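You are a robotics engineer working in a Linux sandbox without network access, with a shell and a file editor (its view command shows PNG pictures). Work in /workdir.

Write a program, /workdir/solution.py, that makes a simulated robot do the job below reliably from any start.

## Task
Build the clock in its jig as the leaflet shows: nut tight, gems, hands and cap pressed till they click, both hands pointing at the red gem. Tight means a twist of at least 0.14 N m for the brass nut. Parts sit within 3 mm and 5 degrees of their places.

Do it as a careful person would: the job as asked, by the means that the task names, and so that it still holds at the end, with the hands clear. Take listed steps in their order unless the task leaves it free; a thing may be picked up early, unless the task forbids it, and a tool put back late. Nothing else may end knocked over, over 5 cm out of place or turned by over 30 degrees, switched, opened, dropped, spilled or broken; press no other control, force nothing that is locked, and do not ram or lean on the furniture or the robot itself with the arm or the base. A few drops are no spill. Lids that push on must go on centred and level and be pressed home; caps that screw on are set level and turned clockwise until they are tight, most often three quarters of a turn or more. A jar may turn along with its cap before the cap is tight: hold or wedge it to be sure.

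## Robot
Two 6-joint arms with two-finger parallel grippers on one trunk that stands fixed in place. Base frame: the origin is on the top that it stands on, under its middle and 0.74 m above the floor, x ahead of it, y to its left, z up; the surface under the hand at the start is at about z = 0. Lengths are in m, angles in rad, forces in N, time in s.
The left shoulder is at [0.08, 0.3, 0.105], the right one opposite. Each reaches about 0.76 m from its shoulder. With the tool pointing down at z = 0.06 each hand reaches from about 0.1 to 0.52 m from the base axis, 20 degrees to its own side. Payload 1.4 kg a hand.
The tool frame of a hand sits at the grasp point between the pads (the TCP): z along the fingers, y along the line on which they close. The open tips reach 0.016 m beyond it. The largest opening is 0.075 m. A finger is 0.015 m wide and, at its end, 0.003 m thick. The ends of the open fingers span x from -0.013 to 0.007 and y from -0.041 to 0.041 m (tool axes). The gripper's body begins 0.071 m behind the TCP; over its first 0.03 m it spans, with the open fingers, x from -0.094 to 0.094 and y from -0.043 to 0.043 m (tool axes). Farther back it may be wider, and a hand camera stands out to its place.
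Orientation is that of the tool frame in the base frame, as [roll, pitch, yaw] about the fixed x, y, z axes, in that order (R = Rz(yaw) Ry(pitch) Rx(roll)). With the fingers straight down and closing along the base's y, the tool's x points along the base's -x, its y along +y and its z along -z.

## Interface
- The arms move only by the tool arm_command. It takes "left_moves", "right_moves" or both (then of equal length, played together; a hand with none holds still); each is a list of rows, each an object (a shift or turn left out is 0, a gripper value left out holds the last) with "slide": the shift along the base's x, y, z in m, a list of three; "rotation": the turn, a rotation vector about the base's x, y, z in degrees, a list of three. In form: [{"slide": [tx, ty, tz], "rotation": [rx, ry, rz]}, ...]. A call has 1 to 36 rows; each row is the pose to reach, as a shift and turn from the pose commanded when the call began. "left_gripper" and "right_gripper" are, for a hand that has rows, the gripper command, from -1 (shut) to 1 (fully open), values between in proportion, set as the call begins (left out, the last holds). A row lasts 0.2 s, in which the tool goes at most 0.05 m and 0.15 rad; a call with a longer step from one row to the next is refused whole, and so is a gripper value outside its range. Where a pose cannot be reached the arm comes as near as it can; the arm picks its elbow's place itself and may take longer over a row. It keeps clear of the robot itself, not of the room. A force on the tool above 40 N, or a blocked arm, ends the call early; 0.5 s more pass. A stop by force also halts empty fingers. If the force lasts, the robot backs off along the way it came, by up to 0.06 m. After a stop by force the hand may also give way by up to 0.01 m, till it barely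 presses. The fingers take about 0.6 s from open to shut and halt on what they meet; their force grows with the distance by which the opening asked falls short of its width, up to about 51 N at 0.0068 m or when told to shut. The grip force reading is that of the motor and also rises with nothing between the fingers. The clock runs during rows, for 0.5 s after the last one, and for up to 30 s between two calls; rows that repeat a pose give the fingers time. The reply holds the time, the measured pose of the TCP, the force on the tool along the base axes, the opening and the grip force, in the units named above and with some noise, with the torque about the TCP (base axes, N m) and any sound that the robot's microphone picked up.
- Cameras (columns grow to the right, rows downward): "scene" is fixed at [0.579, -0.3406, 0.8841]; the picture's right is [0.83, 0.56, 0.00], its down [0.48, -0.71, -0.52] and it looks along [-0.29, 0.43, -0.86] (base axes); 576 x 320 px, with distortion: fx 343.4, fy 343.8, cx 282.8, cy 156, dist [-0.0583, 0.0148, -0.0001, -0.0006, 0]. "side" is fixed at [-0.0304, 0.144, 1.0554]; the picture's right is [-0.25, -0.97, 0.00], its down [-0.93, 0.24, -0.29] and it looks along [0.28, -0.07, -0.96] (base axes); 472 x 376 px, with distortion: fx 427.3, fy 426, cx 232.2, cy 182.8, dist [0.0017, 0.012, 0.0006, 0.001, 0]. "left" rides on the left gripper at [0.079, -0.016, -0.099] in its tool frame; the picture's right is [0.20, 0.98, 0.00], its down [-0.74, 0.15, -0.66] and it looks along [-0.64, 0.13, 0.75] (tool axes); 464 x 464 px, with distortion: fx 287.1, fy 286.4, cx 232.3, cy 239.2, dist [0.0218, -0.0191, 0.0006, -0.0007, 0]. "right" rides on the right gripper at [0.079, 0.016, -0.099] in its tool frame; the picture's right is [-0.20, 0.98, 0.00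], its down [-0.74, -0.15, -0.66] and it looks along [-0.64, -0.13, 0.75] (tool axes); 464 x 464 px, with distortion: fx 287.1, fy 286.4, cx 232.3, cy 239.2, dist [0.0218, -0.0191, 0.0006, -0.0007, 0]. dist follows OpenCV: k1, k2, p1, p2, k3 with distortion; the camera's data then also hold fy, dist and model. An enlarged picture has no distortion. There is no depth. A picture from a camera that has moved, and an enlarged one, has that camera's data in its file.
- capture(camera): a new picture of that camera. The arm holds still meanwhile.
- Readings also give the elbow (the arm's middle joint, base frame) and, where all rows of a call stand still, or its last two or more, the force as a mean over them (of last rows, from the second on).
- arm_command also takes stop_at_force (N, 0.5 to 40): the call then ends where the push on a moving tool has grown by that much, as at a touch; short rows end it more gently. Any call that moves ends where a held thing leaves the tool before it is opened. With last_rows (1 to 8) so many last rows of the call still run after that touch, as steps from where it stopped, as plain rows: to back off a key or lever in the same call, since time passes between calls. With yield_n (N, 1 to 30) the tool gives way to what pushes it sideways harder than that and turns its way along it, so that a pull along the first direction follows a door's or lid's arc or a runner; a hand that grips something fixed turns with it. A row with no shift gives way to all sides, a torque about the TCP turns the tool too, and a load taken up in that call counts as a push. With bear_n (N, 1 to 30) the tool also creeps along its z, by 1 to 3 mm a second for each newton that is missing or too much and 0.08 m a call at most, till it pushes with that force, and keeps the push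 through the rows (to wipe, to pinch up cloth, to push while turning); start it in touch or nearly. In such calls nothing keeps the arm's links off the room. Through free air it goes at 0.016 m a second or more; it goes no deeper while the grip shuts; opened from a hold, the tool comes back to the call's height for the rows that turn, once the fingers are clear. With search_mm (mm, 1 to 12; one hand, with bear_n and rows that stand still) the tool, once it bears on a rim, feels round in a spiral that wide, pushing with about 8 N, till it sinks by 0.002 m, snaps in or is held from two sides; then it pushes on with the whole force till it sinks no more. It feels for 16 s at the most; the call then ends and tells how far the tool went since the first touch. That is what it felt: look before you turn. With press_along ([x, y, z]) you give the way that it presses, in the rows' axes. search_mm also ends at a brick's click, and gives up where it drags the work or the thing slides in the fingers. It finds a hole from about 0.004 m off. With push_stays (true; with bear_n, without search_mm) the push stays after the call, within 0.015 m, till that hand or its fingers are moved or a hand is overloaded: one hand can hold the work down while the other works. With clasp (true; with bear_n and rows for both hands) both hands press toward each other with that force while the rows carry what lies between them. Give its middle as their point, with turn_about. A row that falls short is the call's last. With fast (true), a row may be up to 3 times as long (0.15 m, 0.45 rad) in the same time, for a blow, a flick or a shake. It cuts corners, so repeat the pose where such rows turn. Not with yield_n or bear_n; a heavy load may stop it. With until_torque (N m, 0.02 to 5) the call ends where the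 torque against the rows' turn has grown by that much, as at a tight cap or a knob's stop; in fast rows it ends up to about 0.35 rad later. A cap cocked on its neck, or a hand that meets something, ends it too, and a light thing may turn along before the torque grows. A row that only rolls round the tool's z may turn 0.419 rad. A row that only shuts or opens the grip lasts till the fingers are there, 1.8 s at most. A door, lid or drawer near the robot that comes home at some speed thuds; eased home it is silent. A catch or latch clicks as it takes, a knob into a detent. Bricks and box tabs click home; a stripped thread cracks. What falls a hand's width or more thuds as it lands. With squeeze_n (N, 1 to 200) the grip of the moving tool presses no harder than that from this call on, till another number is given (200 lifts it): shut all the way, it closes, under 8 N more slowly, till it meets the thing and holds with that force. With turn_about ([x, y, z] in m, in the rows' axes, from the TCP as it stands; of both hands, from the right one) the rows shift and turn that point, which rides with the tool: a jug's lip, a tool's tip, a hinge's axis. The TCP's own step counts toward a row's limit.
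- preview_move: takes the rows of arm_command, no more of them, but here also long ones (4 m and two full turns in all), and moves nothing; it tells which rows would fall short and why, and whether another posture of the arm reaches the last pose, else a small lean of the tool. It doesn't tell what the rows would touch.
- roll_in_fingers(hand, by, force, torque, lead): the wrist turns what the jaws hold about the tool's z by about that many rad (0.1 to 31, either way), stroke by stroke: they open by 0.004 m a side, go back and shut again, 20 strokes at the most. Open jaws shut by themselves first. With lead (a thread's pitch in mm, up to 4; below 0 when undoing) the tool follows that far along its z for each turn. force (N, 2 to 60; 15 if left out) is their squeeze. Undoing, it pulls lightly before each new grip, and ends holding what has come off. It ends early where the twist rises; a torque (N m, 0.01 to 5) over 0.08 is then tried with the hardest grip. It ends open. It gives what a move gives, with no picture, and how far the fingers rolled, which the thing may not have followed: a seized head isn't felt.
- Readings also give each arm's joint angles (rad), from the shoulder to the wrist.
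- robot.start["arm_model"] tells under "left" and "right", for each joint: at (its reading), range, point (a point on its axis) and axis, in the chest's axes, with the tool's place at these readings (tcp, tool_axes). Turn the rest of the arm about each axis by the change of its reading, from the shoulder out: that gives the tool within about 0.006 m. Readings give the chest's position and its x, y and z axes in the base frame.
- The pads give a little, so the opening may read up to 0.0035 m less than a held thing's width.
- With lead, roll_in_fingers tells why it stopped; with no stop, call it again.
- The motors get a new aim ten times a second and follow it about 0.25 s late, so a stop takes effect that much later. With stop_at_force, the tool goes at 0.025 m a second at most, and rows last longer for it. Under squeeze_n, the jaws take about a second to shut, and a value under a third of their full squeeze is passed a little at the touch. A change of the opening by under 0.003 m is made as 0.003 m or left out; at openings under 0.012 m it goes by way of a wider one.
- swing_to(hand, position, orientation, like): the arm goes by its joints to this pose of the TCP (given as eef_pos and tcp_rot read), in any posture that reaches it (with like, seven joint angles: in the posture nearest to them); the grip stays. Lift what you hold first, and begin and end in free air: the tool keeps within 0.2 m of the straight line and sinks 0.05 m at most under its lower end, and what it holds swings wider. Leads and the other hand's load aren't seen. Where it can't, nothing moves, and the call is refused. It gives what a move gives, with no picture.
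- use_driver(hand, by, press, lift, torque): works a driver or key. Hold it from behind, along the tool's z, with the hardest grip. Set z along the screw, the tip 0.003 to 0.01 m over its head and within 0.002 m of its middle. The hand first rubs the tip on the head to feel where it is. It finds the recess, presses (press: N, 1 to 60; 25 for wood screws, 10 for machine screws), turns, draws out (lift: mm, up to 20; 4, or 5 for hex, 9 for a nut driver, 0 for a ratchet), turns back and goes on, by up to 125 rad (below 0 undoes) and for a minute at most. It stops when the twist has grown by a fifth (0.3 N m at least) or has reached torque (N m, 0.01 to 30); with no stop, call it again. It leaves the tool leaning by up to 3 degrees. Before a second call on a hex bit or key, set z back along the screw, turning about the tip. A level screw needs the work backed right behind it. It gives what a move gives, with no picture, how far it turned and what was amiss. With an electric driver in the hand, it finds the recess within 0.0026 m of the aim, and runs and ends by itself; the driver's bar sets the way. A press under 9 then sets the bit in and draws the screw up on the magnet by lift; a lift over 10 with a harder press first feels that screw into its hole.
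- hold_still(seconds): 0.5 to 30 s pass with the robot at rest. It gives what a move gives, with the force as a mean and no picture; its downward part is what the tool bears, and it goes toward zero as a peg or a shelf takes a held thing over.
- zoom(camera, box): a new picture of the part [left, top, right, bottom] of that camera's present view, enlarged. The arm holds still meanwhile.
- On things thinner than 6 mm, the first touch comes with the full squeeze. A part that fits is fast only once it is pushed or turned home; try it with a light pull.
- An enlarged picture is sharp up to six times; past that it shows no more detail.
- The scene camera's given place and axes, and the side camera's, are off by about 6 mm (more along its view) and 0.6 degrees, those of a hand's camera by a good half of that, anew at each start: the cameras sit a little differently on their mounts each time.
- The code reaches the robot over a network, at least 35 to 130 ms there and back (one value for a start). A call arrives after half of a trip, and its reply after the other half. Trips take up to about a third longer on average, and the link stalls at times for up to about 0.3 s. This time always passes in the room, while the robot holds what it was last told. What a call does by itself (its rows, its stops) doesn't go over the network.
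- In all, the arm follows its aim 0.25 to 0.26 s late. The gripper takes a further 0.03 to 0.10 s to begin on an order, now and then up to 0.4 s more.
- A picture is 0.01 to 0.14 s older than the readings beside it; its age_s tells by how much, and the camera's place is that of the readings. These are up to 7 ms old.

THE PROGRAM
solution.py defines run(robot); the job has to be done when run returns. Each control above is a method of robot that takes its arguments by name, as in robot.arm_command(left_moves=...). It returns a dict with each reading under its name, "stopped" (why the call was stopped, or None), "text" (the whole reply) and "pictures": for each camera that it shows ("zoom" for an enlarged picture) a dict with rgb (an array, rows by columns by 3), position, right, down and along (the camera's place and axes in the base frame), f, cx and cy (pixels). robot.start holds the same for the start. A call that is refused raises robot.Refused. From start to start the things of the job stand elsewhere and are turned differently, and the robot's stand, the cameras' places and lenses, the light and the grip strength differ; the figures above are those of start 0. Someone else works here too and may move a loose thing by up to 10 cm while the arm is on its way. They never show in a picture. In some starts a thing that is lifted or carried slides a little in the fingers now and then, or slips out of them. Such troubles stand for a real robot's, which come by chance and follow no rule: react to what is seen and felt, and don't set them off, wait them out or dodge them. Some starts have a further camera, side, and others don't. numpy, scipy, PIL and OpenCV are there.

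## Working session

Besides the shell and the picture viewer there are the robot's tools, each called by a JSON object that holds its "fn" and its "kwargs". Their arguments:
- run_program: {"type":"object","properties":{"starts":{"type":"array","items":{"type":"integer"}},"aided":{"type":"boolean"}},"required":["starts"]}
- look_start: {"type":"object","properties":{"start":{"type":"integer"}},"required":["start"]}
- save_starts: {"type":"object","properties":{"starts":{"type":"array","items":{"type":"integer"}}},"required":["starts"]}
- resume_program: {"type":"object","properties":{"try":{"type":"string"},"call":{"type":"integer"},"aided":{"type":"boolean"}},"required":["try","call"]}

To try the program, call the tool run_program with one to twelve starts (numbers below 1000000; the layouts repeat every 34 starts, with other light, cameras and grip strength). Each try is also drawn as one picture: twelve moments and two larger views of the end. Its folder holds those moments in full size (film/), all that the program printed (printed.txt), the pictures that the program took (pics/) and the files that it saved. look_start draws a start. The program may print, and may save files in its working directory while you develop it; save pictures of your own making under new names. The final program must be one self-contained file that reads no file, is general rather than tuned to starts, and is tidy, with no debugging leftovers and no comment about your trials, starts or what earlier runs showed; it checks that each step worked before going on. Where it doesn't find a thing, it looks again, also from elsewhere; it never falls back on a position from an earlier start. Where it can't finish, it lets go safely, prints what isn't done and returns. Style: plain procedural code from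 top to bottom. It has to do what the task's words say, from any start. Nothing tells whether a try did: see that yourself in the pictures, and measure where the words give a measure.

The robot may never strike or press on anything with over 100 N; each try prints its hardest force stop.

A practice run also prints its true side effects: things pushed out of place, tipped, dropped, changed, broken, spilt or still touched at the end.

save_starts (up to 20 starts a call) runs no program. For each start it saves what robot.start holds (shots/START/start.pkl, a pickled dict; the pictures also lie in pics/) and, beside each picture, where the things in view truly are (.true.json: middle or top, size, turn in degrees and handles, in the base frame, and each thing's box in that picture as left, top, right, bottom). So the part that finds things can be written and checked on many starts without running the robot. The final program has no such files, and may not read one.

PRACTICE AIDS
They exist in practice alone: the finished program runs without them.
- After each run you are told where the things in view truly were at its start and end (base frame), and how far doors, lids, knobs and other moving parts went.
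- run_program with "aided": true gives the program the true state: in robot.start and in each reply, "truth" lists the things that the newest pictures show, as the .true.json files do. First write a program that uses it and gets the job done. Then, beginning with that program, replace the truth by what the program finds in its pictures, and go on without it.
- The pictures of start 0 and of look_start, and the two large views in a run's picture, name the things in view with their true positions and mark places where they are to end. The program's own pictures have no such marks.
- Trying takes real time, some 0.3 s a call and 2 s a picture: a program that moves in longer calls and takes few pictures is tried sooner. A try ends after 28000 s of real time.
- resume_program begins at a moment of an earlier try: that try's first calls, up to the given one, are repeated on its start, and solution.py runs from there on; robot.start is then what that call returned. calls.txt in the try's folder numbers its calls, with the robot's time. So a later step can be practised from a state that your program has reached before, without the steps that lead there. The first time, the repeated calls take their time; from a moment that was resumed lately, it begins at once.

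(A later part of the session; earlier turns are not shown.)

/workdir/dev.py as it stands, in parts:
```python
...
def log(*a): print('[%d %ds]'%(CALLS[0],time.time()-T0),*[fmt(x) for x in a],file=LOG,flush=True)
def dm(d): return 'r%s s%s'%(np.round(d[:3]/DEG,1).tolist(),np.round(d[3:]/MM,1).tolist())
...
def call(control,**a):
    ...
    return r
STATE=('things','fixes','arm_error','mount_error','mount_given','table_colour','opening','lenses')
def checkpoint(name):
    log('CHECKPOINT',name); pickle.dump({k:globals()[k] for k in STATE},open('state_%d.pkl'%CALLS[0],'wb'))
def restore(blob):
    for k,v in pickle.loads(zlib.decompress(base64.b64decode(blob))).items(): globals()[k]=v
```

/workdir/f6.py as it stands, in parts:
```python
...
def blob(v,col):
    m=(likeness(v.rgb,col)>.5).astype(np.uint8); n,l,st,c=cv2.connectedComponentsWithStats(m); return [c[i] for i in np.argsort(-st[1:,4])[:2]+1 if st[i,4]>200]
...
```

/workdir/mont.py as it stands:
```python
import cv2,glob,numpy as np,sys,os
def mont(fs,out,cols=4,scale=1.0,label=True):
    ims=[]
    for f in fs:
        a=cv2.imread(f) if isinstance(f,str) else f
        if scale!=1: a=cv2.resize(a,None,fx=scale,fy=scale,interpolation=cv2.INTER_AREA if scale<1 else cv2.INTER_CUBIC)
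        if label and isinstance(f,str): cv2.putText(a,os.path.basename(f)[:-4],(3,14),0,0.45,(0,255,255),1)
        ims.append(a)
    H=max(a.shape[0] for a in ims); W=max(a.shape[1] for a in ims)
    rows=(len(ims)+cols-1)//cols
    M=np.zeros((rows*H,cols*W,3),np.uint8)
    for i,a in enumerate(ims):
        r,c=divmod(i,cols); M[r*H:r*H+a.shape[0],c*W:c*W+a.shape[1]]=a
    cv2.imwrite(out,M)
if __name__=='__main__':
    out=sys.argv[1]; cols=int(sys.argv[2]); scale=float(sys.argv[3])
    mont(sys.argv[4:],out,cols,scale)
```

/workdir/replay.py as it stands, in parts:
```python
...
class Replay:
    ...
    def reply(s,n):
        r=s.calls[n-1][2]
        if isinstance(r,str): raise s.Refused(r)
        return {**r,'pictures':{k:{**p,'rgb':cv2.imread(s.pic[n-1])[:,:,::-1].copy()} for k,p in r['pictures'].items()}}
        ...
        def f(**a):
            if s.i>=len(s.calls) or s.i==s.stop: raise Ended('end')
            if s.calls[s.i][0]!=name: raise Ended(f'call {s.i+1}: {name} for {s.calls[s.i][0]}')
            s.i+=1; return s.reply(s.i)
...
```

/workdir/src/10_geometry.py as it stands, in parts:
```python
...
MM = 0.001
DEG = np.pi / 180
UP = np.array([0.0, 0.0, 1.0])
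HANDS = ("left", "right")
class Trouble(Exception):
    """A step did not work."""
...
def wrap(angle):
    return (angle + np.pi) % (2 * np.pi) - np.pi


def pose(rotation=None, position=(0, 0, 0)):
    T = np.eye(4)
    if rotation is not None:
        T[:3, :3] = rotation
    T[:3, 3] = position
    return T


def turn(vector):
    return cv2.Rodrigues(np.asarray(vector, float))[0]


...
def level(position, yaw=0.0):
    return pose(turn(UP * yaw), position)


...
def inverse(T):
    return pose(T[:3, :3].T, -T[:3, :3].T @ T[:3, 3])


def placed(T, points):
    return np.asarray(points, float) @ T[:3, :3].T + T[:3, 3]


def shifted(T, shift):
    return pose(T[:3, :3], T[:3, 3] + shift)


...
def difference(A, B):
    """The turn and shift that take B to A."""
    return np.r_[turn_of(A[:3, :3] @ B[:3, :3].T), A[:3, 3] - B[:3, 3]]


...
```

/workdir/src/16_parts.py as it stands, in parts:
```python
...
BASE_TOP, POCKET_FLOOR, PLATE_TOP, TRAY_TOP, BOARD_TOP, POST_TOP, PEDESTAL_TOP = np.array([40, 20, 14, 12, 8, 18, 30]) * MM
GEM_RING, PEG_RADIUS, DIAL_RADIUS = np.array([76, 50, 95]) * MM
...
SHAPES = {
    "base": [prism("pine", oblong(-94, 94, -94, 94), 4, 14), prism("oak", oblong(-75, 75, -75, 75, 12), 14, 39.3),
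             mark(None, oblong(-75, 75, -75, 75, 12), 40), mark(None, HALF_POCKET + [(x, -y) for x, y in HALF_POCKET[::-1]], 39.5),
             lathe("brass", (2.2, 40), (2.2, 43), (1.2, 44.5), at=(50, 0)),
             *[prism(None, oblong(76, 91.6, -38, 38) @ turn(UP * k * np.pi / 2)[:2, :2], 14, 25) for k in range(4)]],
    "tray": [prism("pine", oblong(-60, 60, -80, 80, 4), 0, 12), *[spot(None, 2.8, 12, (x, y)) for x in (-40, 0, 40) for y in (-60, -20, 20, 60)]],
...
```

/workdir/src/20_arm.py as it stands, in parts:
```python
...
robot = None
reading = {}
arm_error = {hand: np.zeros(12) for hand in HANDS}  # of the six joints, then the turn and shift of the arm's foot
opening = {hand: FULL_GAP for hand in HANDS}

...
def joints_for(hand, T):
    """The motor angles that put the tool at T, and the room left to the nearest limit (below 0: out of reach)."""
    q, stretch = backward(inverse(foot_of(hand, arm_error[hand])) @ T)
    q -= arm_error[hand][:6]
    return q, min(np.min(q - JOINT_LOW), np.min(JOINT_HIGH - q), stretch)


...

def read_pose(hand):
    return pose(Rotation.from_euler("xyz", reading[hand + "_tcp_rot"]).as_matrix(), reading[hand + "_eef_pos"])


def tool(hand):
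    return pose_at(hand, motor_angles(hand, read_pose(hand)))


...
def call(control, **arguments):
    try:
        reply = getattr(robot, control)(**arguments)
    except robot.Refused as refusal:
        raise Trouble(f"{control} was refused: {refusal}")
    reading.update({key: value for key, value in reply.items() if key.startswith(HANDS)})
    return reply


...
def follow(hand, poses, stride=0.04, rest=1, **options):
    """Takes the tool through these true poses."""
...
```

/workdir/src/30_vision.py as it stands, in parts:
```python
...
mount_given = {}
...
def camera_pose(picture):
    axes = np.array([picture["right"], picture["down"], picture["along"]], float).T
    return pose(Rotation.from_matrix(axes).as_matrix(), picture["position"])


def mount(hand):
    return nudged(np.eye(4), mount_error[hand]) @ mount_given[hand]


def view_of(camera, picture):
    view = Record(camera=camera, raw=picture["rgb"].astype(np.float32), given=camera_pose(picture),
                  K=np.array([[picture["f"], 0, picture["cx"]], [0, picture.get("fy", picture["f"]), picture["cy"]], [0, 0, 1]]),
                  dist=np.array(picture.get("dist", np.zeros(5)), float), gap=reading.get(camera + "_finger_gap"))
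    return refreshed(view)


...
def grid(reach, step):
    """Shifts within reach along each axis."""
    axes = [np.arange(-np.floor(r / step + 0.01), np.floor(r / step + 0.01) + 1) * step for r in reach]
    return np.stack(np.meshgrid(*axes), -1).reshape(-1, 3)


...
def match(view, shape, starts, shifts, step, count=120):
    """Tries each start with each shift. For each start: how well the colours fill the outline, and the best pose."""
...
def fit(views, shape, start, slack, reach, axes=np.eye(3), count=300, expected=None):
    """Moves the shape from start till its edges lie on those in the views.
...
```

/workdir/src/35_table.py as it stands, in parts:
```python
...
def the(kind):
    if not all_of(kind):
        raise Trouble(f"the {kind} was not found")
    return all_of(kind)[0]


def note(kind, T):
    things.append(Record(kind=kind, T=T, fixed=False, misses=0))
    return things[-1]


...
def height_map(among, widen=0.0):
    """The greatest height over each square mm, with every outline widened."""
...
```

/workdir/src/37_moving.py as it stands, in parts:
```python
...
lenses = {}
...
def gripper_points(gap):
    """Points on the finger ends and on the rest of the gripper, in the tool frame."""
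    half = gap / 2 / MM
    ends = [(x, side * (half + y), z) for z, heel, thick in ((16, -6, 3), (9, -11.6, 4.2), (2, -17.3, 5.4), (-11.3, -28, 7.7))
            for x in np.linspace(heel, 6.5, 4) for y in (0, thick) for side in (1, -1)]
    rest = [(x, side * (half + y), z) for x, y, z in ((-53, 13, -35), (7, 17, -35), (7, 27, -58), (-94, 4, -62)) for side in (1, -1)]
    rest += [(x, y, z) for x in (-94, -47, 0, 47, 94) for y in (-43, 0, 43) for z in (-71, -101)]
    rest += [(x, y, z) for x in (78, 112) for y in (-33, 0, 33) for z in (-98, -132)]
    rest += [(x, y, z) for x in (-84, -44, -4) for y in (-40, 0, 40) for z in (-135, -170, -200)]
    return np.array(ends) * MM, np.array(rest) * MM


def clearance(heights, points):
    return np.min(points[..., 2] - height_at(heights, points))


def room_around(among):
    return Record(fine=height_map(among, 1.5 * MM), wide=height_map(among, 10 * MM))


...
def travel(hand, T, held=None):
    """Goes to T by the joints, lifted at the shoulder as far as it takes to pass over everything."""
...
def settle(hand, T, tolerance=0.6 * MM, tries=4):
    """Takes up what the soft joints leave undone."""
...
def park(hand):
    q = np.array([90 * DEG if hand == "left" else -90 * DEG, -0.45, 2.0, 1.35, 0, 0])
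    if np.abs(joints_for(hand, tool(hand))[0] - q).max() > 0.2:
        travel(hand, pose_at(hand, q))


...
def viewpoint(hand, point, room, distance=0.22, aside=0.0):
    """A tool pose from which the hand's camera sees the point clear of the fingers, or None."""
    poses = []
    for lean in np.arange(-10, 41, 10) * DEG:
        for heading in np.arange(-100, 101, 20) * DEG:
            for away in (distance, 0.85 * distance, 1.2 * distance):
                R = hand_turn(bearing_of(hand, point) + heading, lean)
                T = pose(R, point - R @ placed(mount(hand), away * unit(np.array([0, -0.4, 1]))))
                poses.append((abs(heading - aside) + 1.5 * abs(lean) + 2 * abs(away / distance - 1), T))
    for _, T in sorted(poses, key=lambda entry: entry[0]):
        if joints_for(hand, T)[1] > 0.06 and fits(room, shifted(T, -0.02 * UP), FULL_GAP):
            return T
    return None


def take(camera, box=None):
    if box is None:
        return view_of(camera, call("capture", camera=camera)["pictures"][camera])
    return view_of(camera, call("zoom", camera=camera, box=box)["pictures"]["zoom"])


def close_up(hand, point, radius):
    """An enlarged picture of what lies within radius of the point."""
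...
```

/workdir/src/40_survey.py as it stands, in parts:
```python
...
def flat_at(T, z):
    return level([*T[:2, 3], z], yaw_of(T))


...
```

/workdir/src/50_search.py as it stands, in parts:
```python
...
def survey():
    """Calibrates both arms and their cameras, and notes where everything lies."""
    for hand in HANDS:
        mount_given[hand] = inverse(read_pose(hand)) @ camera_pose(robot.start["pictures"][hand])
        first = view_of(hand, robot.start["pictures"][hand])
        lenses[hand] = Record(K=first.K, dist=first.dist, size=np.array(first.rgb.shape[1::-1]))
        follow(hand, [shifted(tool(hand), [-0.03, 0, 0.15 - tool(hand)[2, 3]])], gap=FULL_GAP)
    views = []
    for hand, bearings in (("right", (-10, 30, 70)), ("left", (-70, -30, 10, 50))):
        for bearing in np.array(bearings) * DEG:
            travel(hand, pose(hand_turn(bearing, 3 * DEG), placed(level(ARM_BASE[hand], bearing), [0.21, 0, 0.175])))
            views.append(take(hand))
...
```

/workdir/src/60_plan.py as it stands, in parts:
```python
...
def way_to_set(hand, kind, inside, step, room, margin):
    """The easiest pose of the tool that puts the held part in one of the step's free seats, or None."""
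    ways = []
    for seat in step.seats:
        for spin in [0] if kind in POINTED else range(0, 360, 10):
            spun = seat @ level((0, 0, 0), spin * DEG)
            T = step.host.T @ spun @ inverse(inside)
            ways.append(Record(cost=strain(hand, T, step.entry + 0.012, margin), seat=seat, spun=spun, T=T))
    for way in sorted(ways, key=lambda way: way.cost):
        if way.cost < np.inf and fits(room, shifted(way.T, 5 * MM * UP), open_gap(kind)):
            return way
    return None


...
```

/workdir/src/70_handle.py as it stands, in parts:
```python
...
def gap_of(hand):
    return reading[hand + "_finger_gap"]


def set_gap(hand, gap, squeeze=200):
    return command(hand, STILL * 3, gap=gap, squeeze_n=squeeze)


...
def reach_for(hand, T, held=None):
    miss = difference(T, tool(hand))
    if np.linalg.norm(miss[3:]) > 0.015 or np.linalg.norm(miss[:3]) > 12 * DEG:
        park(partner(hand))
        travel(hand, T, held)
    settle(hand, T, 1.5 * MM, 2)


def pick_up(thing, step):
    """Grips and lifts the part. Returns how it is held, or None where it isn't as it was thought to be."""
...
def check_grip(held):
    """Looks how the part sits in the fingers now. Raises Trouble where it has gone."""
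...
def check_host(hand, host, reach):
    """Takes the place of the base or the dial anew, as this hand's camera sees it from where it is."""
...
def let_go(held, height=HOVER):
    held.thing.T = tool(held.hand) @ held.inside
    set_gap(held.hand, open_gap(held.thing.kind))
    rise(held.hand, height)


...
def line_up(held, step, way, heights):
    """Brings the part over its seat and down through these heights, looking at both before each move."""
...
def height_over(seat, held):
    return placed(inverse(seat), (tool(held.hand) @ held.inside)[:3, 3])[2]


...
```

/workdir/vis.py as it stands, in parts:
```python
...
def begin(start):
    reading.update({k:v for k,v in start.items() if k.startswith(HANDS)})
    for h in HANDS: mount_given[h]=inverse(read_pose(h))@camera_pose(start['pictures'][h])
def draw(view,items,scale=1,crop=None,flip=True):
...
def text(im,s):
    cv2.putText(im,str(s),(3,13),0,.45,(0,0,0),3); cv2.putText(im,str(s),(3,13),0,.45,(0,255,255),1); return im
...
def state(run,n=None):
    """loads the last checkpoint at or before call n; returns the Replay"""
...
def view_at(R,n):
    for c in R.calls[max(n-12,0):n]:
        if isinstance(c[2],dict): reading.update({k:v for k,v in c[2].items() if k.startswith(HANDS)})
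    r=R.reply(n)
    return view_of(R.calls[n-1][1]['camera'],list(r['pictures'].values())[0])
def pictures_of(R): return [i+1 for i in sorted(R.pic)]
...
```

View /workdir/v/a.png

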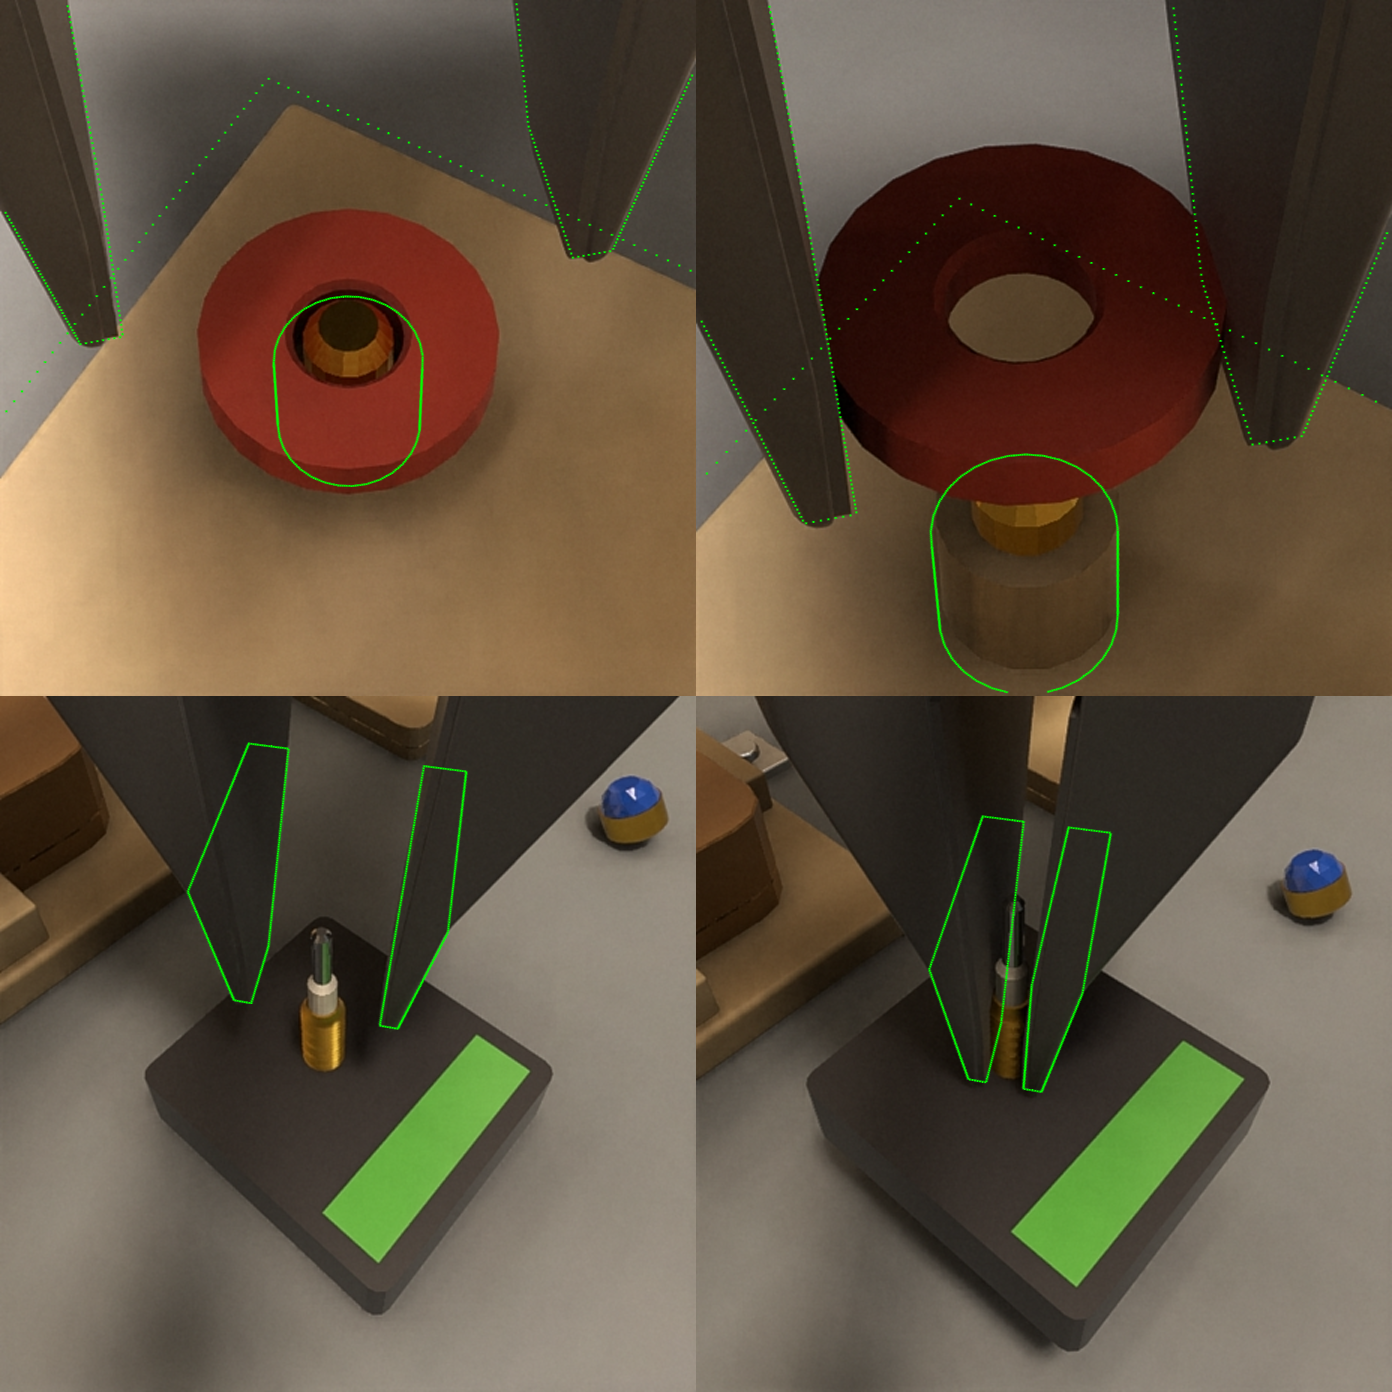

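```bash
cd /workdir && python3 - <<'E'
def sub(p,a,b):
    s=open(p).read(); assert a in s,(p,a); open(p,'w').write(s.replace(a,b))
sub('src/20_arm.py','''reading = {}
''','''reading = {}
read_pose = {}
''')
sub('src/20_arm.py','''def read_pose(hand):
    return pose(Rotation.from_euler("xyz", reading[hand + "_tcp_rot"]).as_matrix(), reading[hand + "_eef_pos"])
''','''def take_readings(reply):
    reading.update({key: value for key, value in reply.items() if key.startswith(HANDS)})
    for hand in HANDS:
        if hand + "_eef_pos" in reply:
            read_pose[hand] = pose(Rotation.from_euler("xyz", reply[hand + "_tcp_rot"]).as_matrix(), reply[hand + "_eef_pos"])
''')
sub('src/20_arm.py','''    reading.update({key: value for key, value in reply.items() if key.startswith(HANDS)})
    return reply
''','''    take_readings(reply)
    return reply
''')
sub('src/20_arm.py','read_pose(hand)','read_pose[hand]')
sub('src/20_arm.py','rest=1','rest=2')
sub('src/50_search.py','read_pose(hand)','read_pose[hand]')
sub('src/37_moving.py','''def take(camera, box=None):
    if box is None:
        return view_of(camera, call("capture", camera=camera)["pictures"][camera])
    return view_of(camera, call("zoom", camera=camera, box=box)["pictures"]["zoom"])
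''','''def take(hand, box=None):
    picture = call("capture", camera=hand)["pictures"][hand] if box is None else call("zoom", camera=hand, box=box)["pictures"]["zoom"]
    read_pose[hand] = camera_pose(picture) @ inverse(mount_given[hand])
    return view_of(hand, picture)
''')
sub('src/37_moving.py','''    rest = [(x, side * (half + y), z) for x, y, z in ((-53, 13, -35), (7, 17, -35), (7, 27, -58), (-94, 4, -62)) for side in (1, -1)]
    rest += [(x, y, z) for x in (-94, -47, 0, 47, 94) for y in (-43, 0, 43) for z in (-71, -101)]
    rest += [(x, y, z) for x in (78, 112) for y in (-33, 0, 33) for z in (-98, -132)]
    rest += [(x, y, z) for x in (-84, -44, -4) for y in (-40, 0, 40) for z in (-135, -170, -200)]
''','''    rest = [(x, side * (half + y), z) for x, y, z in ((-53, 13, -35), (-23, 15, -35), (7, 17, -35), (7, 27, -58), (-23, 20, -58), (-53, 13, -58), (-94, 4, -62))
            for side in (1, -1)]
    rest += [(x, side * y, z) for x, y in ((-94, 25), (-70, 43), (-44, 43), (-18, 43), (8, 43), (45, 20)) for side in (1, 0, -1) for z in (-71, -86, -101)]
    rest += [(x, y, z) for x in (78, 95, 112) for y in (-33, 0, 33) for z in (-98, -115, -132)]
    rest += [(x, y, z) for x in (-82, -63, -44, -25, -6) for y in (-40, 0, 40) for z in (-120, -140, -160, -180, -200)]
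''')
sub('src/37_moving.py','''    for lean in np.arange(-10, 41, 10) * DEG:
        for heading in np.arange(-100, 101, 20) * DEG:
            for away in (distance, 0.85 * distance, 1.2 * distance):''','''    for lean in np.arange(-10, 61, 10) * DEG:
        for heading in np.arange(-100, 101, 20) * DEG:
            for away in np.array([1, 0.85, 1.2, 1.4]) * distance:''')
sub('vis.py','''    reading.update({k:v for k,v in start.items() if k.startswith(HANDS)})
    for h in HANDS: mount_given[h]=inverse(read_pose(h))@camera_pose(start['pictures'][h])''','''    take_readings(start)
    for h in HANDS:
        if h in start['pictures']:
            mount_given[h]=inverse(read_pose[h])@camera_pose(start['pictures'][h]); f=view_of(h,start['pictures'][h]); lenses[h]=Record(K=f.K,dist=f.dist,size=np.array(f.rgb.shape[1::-1]))''')
sub('vis.py','reading.update({k:v for k,v in c[2].items() if k.startswith(HANDS)})','take_readings(c[2])')
sub('dev.py','''def restore(blob):
    for k,v in pickle.loads(zlib.decompress(base64.b64decode(blob))).items(): globals()[k]=v''','''def resume(r):
    global robot
    robot=r; log('start keys',[k for k in r.start if not k.startswith(HANDS)],r.start.get('clock'))
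    st=pickle.loads(zlib.decompress(base64.b64decode(BLOB)))
    key=min(st,key=lambda k:abs(k-r.start.get('clock',k))); s=st[key]
    for k,v in s.items(): globals()[k]=v
    take_readings(r.start); checkpoint('resumed')''')
sub('dev.py',"'opening','lenses')","'opening','lenses','reading','read_pose')")
E
cat > res.py <<'E'
# res.py run:call [run:call ...] -> blob.py with the checkpoints, keyed by clock
from vis import *
import zlib,base64
out={}
for a in sys.argv[1:]:
    run,n=a.split(':'); n=int(n); R=state(run,n)
    for c in R.calls[:n]:
        if isinstance(c[2],dict): take_readings(c[2])
    clock=[c[2]['clock'] for c in R.calls[:n] if isinstance(c[2],dict) and 'clock' in c[2]][-1]
    out[clock]=pickle.loads(pickle.dumps({k:globals()[k] for k in ('things','arm_error','mount_error','mount_given','table_colour','opening','lenses','reading','read_pose')}))
    print(a,clock,[(t.kind,t.fixed) for t in things if t.fixed])
open('blob.py','w').write('BLOB=%r\n'%base64.b64encode(zlib.compress(pickle.dumps(out))))
E
cat > src/75_dial.py <<'E'


# ---------------------------------------------------------------- the dial: pinched at its rim by the left hand, watched by the right

RIM_GAP, RIM_BITE, RIM_CLEAR = 0.022, 0.011, -0.014


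def rim_grasp(angle, slant, pitch, bite=RIM_BITE):
    """A pose of the tool in the dial's frame: at this angle round the rim, slanted from the radius and pitched down, camera up."""
    R = turn(UP * (angle + slant + np.pi)) @ turn([0, pitch, 0]) @ np.array([[0.0, 0, 1], [-1, 0, 0], [0, -1, 0]])
    return pose(R, turn(UP * angle) @ [DIAL_RADIUS - bite, 0, 2 * MM] - 0.014 * R[:, 2])


def ways_to_pinch(D, slant, angles, pitches, gap, heights, lift):
    """For the dial at D: the costs, angles and pitches of the grasps that can be reached, left, and lifted."""
    ways = []
    for angle in np.array(angles) * DEG:
        for pitch in np.array(pitches) * DEG:
            poses = [D @ rim_grasp(angle, slant, pitch, bite) for bite in (RIM_BITE, RIM_CLEAR)]
            room = min(joints_for("left", shifted(T, height * UP))[1] for T in poses for height in (0, lift))
            if room > 0.04 and all(clearance(heights, placed(T, gripper_points(gap)[1])) > 2 * MM for T in poses):
                ways.append((4 * max(0.22 - room, 0) + pitch, angle, pitch))
    return ways


def plan_dial(dial, seat):
    """How to pinch the dial where it lies and at its seat, so that little is left to turn."""
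    heights, plans = height_map([thing for thing in things if thing is not dial], 4 * MM), []
    for slant in np.arange(-20, 71, 10) * DEG:
        picks = ways_to_pinch(dial.T, slant, range(0, 360, 5), (16, 20, 24), RIM_GAP, heights, 0.06)
        sets = ways_to_pinch(shifted(seat, 4 * MM * UP), slant, range(60, 300, 5), (6, 8, 10, 13), 0.012, heights, 0.06)
        plans += [(pick[0] + 2 * put[0] + 0.15 * abs(slant) + 0.3 * abs(wrap(pick[1] - put[1])) + 0.3 * abs(np.sin(2 * put[1])), slant, pick[1:], put[1:])
                  for pick in picks for put in sets]
    if not plans:
        raise Trouble("the dial lies where it cannot be gripped")
    return min(plans)[1:]


def watch(thing, T, slack, reach):
    """Where the right camera shows the thing, which is about at T."""
    view = close_up("right", T[:3, 3], 0.135)
    starts = [T @ level((0, 0, 0), a * DEG) for a in (-6, -3, 0, 3, 6)]
    start = match(view, SHAPES[thing.kind], starts, grid([reach, reach, 0], reach / 4) @ view.T[:3, :3].T, reach / 4)[0][1]
    found = fit([view], SHAPES[thing.kind], start, slack, 4 * MM)
    log("watch", thing.kind, found.quality, found.T, dm(difference(found.T, T)))
    if found.quality < 0.35:
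        raise Trouble(f"the {thing.kind} is not where it should be")
    return found.T
E
cat > exp.py <<'E'
def run(r):
    resume(r)
    base,dial=the('base'),the('dial')
    step=Record(host=base,seats=[level((POCKET_FLOOR+.016)*UP)],entry=0.039)
    held=pick_up(the('rubber washer'),step); check_grip(held)
    room=room_around([t for t in things if t is not held.thing and not t.fixed])
    way=way_to_set(held.hand,'rubber washer',held.inside,step,room,0.01)
    reach_for(held.hand,shifted(way.T,0.048*UP),held)
    seat=line_up(held,step,way,[0.042,0.022])
    settle(held.hand,seat@pose(None,UP*8*MM)@inverse(held.inside),1*MM,2); log(height_over(seat,held)/MM); check_grip(held)
    let_go(held,0.045); held.thing.fixed=True; take(held.hand); checkpoint('rubber')
    seat=base.T@level(BASE_TOP*UP)
    slant,pick,put=plan_dial(dial,seat); log('dial plan',slant/DEG,np.array(pick)/DEG,np.array(put)/DEG)
    park('left')
    T=viewpoint('right',seat[:3,3],room_around(things+[Record(kind='dial',T=shifted(seat,0.1*UP))]),0.33); log('observer',T)
    travel('right',T)
    shown=watch(base,base.T,[2*DEG]*3+[.01]*3,0.008); fix=base.T@inverse(shown)
    hand='left'; set_gap(hand,RIM_GAP)
    outside=lambda: dial.T@rim_grasp(pick[0],slant,pick[1],RIM_CLEAR)
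    travel(hand,shifted(outside(),0.05*UP)); check_host(hand,dial,6*MM)
    follow(hand,[outside()],0.012); settle(hand,outside(),1.5*MM,2); check_host(hand,dial,4*MM)
    G=dial.T@rim_grasp(pick[0],slant,pick[1]); settle(hand,G,1*MM,3); log('at grasp',dm(difference(G,tool(hand)))); take(hand)
    set_gap(hand,0,12); log('gap',gap_of(hand)/MM,dm(difference(G,tool(hand)))); take(hand)
    follow(hand,[shifted(G,0.07*UP)],0.008); log('gap',gap_of(hand)/MM); set_gap(hand,0); log('gap',gap_of(hand)/MM); take(hand)
    held=Record(hand=hand,thing=dial,inside=inverse(rim_grasp(pick[0],slant,0)))
    note('pedestal',flat_at(dial.T,0))
    goal=seat@rim_grasp(put[0],slant,put[1])@held.inside
    R=goal[:3,:3]; log('goal',goal)
    travel(hand,pose(R,seat[:3,3]+0.055*UP)@inverse(held.inside),held); take(hand)
    for h in (0.045,0.042,0.028,0.018,0.010):
        dial.T=fix@watch(dial,inverse(fix)@tool(hand)@held.inside,[4*DEG]*3+[.01]*3,0.012)
        new=inverse(tool(hand))@dial.T; log('inside change',dm(difference(new,held.inside)),'off',placed(inverse(seat),dial.T[:3,3])/MM); held.inside=new
        T=pose(goal[:3,:3]@(rim_grasp(pick[0],slant,0))[:3,:3],(0,0,0)); T[:3,3]=seat[:3,3]+h*UP-T[:3,:3]@held.inside[:3,3]
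        settle(hand,T,0.7*MM,3); log('settled',dm(difference(T,tool(hand))),joints_for(hand,T)[1],reading['left_contact_force'])
    dial.T=fix@watch(dial,inverse(fix)@tool(hand)@held.inside,[4*DEG]*3+[.01]*3,0.012); take(hand)
    set_gap(hand,0.010)
    low=shifted(seat@rim_grasp(put[0],slant,put[1]),4*MM*UP); follow(hand,[low],0.005); log('low',dm(difference(low,tool(hand))),reading['left_contact_force']); take(hand)
    dial.T=fix@watch(dial,inverse(fix)@flat_at(dial.T,0.042),[4*DEG]*3+[.01]*3,0.012)
    out=shifted(seat@rim_grasp(put[0],slant,put[1],RIM_CLEAR),4*MM*UP); follow(hand,[out,shifted(out,0.06*UP)],0.008)
    dial.T=fix@watch(dial,inverse(fix)@flat_at(dial.T,0.042),[4*DEG]*3+[.01]*3,0.012); log(inverse(seat)@dial.T); checkpoint('dial')
E
sed -i 's/fits(room, shifted(way.T, 5 \* MM \* UP)/fits(room, shifted(way.T, 8 * MM * UP)/' src/60_plan.py
python3 - <<'E'
import os; os.chdir('/workdir')
from vis import *
R=state('010_start0',78); base,dial=the('base'),the('dial'); t=time.time()
print(rim_grasp(0,0,0.2))
s,a,b=plan_dial(dial,base.T@level(BASE_TOP*UP)); print(s/DEG,np.array(a)/DEG,np.array(b)/DEG,time.time()-t)
for run in ('009_start6','009_start19','009_start27','009_start14','009_start25'):
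    R=state(run); base,dial=the('base'),the('dial'); s,a,b=plan_dial(dial,base.T@level(BASE_TOP*UP)); seat=base.T@level(BASE_TOP*UP)
    T=viewpoint('right',seat[:3,3],room_around(things+[Record(kind='dial',T=shifted(seat,0.1*UP))]),0.33)
    print(run,s/DEG,np.array(a)/DEG,np.array(b)/DEG,T is not None and ((T@mount('right'))[:3,3]-seat[:3,3]))
E
python3 res.py 010_start0:78 && ./mk.sh blob.py exp.py
```

```text
[[ 0.    0.2  -0.98  0.1 ]
 [ 1.   -0.    0.   -0.  ]
 [ 0.   -0.98 -0.2   0.  ]
 [ 0.    0.    0.    1.  ]]
29.999999999999996 [120.  16.] [90. 13.] 1.4172911643981934
009_start6 70.0 [115.  16.] [95. 10.] [-0.13 -0.25  0.17]
010_start0:78 169.4 [('movement', True)]Traceback (most recent call last):
  File "<stdin>", line 7, in <module>
  File "<string>", line 614, in the
vis.Trouble: the dial was not found
```

{"fn": "resume_program", "kwargs": {"try": "010_start0", "call": 78}}

```text
start 0: the program ran to its end; ended at 274 s after 79 calls; force stops 0; side effects: none; picture: runs/011_start0/film.png
truly, at the start (base frame, m): clock movement middle [0.172, 0.071, 0.027], turned -88.0 degrees; rubber washer middle [0.422, -0.035, 0.02], turned -90.0 degrees; clock dial middle [0.325, 0.429, 0.032], turned -76.0 degrees; steel washer middle [0.422, -0.085, 0.019], turned -90.0 degrees; brass nut middle [0.422, -0.135, 0.022], turned -90.0 degrees; hour hand middle [0.482, -0.048, 0.022], turned 180.0 degrees; minute hand middle [0.482, -0.158, 0.022], turned -180.0 degrees; centre cap middle [0.407, -0.207, 0.014], turned -137.0 degrees; green gem middle [0.292, -0.085, 0.017], turned -90.0 degrees; pink gem middle [0.332, -0.125, 0.017], turned -90.0 degrees; blue gem middle [0.171, -0.041, 0.008], turned 39.0 degrees; green gem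 middle [0.365, -0.231, 0.008], turned 16.0 degrees; pink gem middle [0.319, -0.276, 0.008], turned -114.0 degrees; blue gem middle [0.332, -0.085, 0.017], turned -90.0 degrees; green gem middle [0.252, -0.125, 0.017], turned -90.0 degrees; pink gem middle [0.292, -0.045, 0.017], turned -90.0 degrees
truly, at the end (base frame, m): clock movement middle [0.33, 0.13, 0.047], turned -90.0 degrees; rubber washer middle [0.336, 0.13, 0.038], turned 35.0 degrees; clock dial middle [0.336, 0.13, 0.046], turned -121.0 degrees; steel washer middle [0.422, -0.085, 0.019], turned -90.0 degrees; brass nut middle [0.422, -0.135, 0.022], turned -90.0 degrees; hour hand middle [0.482, -0.048, 0.022], turned 180.0 degrees; minute hand middle [0.482, -0.158, 0.022], turned 180.0 degrees; centre cap middle [0.407, -0.207, 0.014], turned -137.0 degrees; green gem middle [0.292, -0.085, 0.017], turned -90.0 degrees; pink gem middle [0.332, -0.125, 0.017], turned -90.0 degrees; blue gem middle [0.171, -0.041, 0.008], turned 39.0 degrees; green gem middle [0.365, -0.231, 0.008], turned 16.0 degrees; pink gem middle [0.319, -0.276, 0.008], turned -114.0 degrees; blue gem middle [0.332, -0.085, 0.017], turned -90.0 degrees; green gem middle [0.252, -0.125, 0.017], turned -90.0 degrees; pink gem middle [0.292, -0.045, 0.017], turned -90.0 degrees
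```

```bash
cd /workdir && cut -c1-220 runs/011_start0/log.txt; ls runs/011_start0/pics | grep png | tr '\n' ' '
cat > m1.py <<'E'
# m1.py run "[calls]" [size] [cols]: raw pictures
from vis import *
R=state(sys.argv[1]); ims=[]; sz=int(sys.argv[3]) if len(sys.argv)>3 else 320
for n in eval(sys.argv[2],{'P':pictures_of(R)}):
    v=view_at(R,n); ims.append(text(cv2.resize(draw(v,[]),(sz,sz),interpolation=cv2.INTER_AREA),f'{n} {v.camera[0]}'))
mont(ims,'v/a.png',int(sys.argv[4]) if len(sys.argv)>4 else 5)
E
python3 m1.py 011_start0 "P[-20:]"
```

```text
[0 113s] start keys ['stopped', 'text', 'clock', 'chest position', 'chest axes', 'taken', 'pictures', 'arm_model'] 169.5
[0 113s] CHECKPOINT resumed
[0 113s] plan rubber washer (411.7 -34.1 17.2 y-6.5 t0.7) left (411.3 -34.2 30.7 y27.7 t179.3) lean 0.0 direct True 0.33
[4 118s] inspect rubber washer (412.6 -30.7 18.2 y-1.6 t1.7) q 0.86 s 0.94 moved [1.0, 3.5, 1.0]
[10 124s] at grasp r[0.6, 0.2, -0.1] s[-1.2, 1.1, -3.7]
[11 127s] gap 21.9 8.6 r[0.3, -0.1, -0.1] s[-0.9, 1.2, -3.3]
[13 130s] in hand rubber washer q 0.8 s 0.82 r[1.0, -0.1, 0.8] s[-0.8, 0.4, 2.8] [-0.7, 0.4, 18.0]
[16 139s] host base q 0.51 r[0.4, 0.2, 0.3] s[1.2, 1.0, 0.3]
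[17 140s] in hand rubber washer q 0.78 s 0.82 r[-0.1, -2.1, 0.4] s[0.9, -0.2, -1.4] [0.3, 0.2, 16.6]
[17 140s] off [-0.3, 1.8, 48.2] r[-1.5, -2.1, 0.0] s[-1.
[21 147s] settled [0.8, 0.0, 42.4]
[22 148s] host base q 0.51 r[-0.1, 0.1, 0.1] s[-1.0, 0.7, 0.8]
[23 148s] in hand rubber washer q 0.79 s 0.82 r[0.2, 0.8, 0.3] s[0.4, -0.1, -0.6] [0.7, 0.1, 16.0]
[23 148s] off [0.1, 0.1, 42.4] r[0.5, 0.7, -0.0] s[0.1,
[27 156s] settled [0.3, 0.1, 22.0]
[29 160s] 7.43
[30 161s] in hand rubber washer q 0.76 s 0.67 r[-0.7, -0.3, 1.1] s[-0.6, 0.1, 0.3] [0.1, 0.2, 16.3]
[33 164s] CHECKPOINT rubber
[33 165s] dial plan 30.0 [120.0, 16.0] [90.0, 13.0]
[34 170s] observer (252.2 31.1 210.3 y-121.2 t150.0)
[36 175s] watch base 0.48 (325.2 133.1 0.6 y0.7 t0.5) r[0.2, 0.1, 0.0] s[2.5, -0.5, 0.7]
[39 178s] host dial q 0.54 r[-0.1, -0.3, 0.3] s[-0.1, 0.0, 3.8]
[42 180s] host dial q 0.43 r[0.2, 0.2, 0.4] s[-0.7, 1.5, -0.2]
[45 183s] at grasp r[-0.2, -0.1, -0.1] s[-0.6, -1.1, -0.1]
[47 186s] gap 6.3 r[0.8, 1.3, -0.8] s[-2.1, -1.4, -7.0]
[49 190s] gap 4.0
[50 192s] gap 3.9
[51 193s] goal (321.6 135.6 23.6 y-28.7 t13.1)
[54 201s] watch dial 0.52 (328.2 135.8 89.2 y-27.9 t14.3) r[0.4, -0.0, -0.5] s[-2.5, 0.4, -3.8]
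[54 201s] inside change r[-0.3, 0.4, 0.3] s[1.9, 4.1, -0.7] off [2.4, 2.9, 48.6]
[57 207s] settled r[0.1, 0.1, -0.1] s[-0.2, 0.2, -0.1] 0.27 [1.0, -1.0, -2.9]
[58 208s] watch dial 0.53 (325.2 132.6 86.1 y-29.1 t13.5) r[-0.1, 0.3, -0.1] s[-0.7, -0.0, 0.2]
[58 208s] inside change r[-0.1, 0.1, -0.3] s[0.6, -0.1, -0.4] off [-0.6, -0.3, 45.5]
[59 209s] settled r[0.1, -0.2, 0.1] s[-0.6, 0.0, -0.1] 0.27 [-0.6, -2.0, -1.7]
[60 210s] watch dial 0.51 (326.3 133.1 83.3 y-29.2 t13.6) r[-0.0, -0.1, 0.0] s[0.3, 0.4, 0.6]
[60 210s] inside change r[0.1, -0.0, 0.1] s[-0.4, -0.5, -0.3] off [0.5, 0.2, 42.8]
[63 215s] settled r[-0.2, 0.7, 0.1] s[-0.3, 0.1, 0.8] 0.27 [0.0, 1.3, -0.2]
[64 216s] watch dial 0.51 (326.3 132.8 67.6 y-29.1 t13.5) r[0.1, -0.1, 0.0] s[0.4, -0.1, 0.1]
[64 216s] inside change r[-0.0, -0.1, 0.1] s[-0.3, -0.2, 0.2] off [0.6, -0.1, 27.1]
[67 224s] settled r[0.5, 0.1, 0.4] s[1.1, 1.0, -1.5] 0.27 [-0.3, 0.0, -1.4]
[68 225s] watch dial 0.55 (323.4 131.6 61.2 y-29.7 t12.9) r[-0.3, 0.0, -0.0] s[-0.4, -0.1, 0.3]
[68 225s] inside change r[0.2, 0.1, -0.2] s[0.4, -0.2, -0.2] off [-2.3, -1.3, 20.7]
[71 235s] settled r[0.9, -0.0, 0.5] s[0.2, 0.8, -2.6] 0.27 [-0.2, -0.8, 4.0]
[72 235s] watch dial 0.53 (323.7 131.3 58.7 y-30.1 t11.3) r[-1.5, -0.3, -0.1] s[-0.8, -0.5, 4.1]
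[75 241s] low r[-0.4, -0.5, -0.0] s[-2.3, 0.1, 0.7] [-0.6, -0.7, 1.6]
[77 242s] watch dial 0.5 (324.8 132.2 45.0 y-30.0 t2.5) r[-1.1, -2.4, 0.2] s[1.1, 0.9, 2.3]
[79 245s] watch dial 0.51 (325.0 134.0 44.4 y-30.4 t2.8) r[0.0, -2.9, -0.4] s[0.2, 1.8, 1.7]
[79 245s] (-0.5 1.1 3.8 y-31.1 t3.2)
[79 245s] CHECKPOINT dial
098_left.png 103_zoom.png 113_zoom.png 116_left.png 117_zoom.png 123_left.png 124_zoom.png 132_zoom.png 135_left.png 139_zoom.png 143_left.png 146_left.png 150_left.png 152_left.png 156_left.png 158_left.png 159_zoom.png 163_zoom.png 165_zoom.png 170_zoom.png 174_zoom.png 178_zoom.png 179_left.png 182_left.png 183_zoom.png 186_zoom.png 
```

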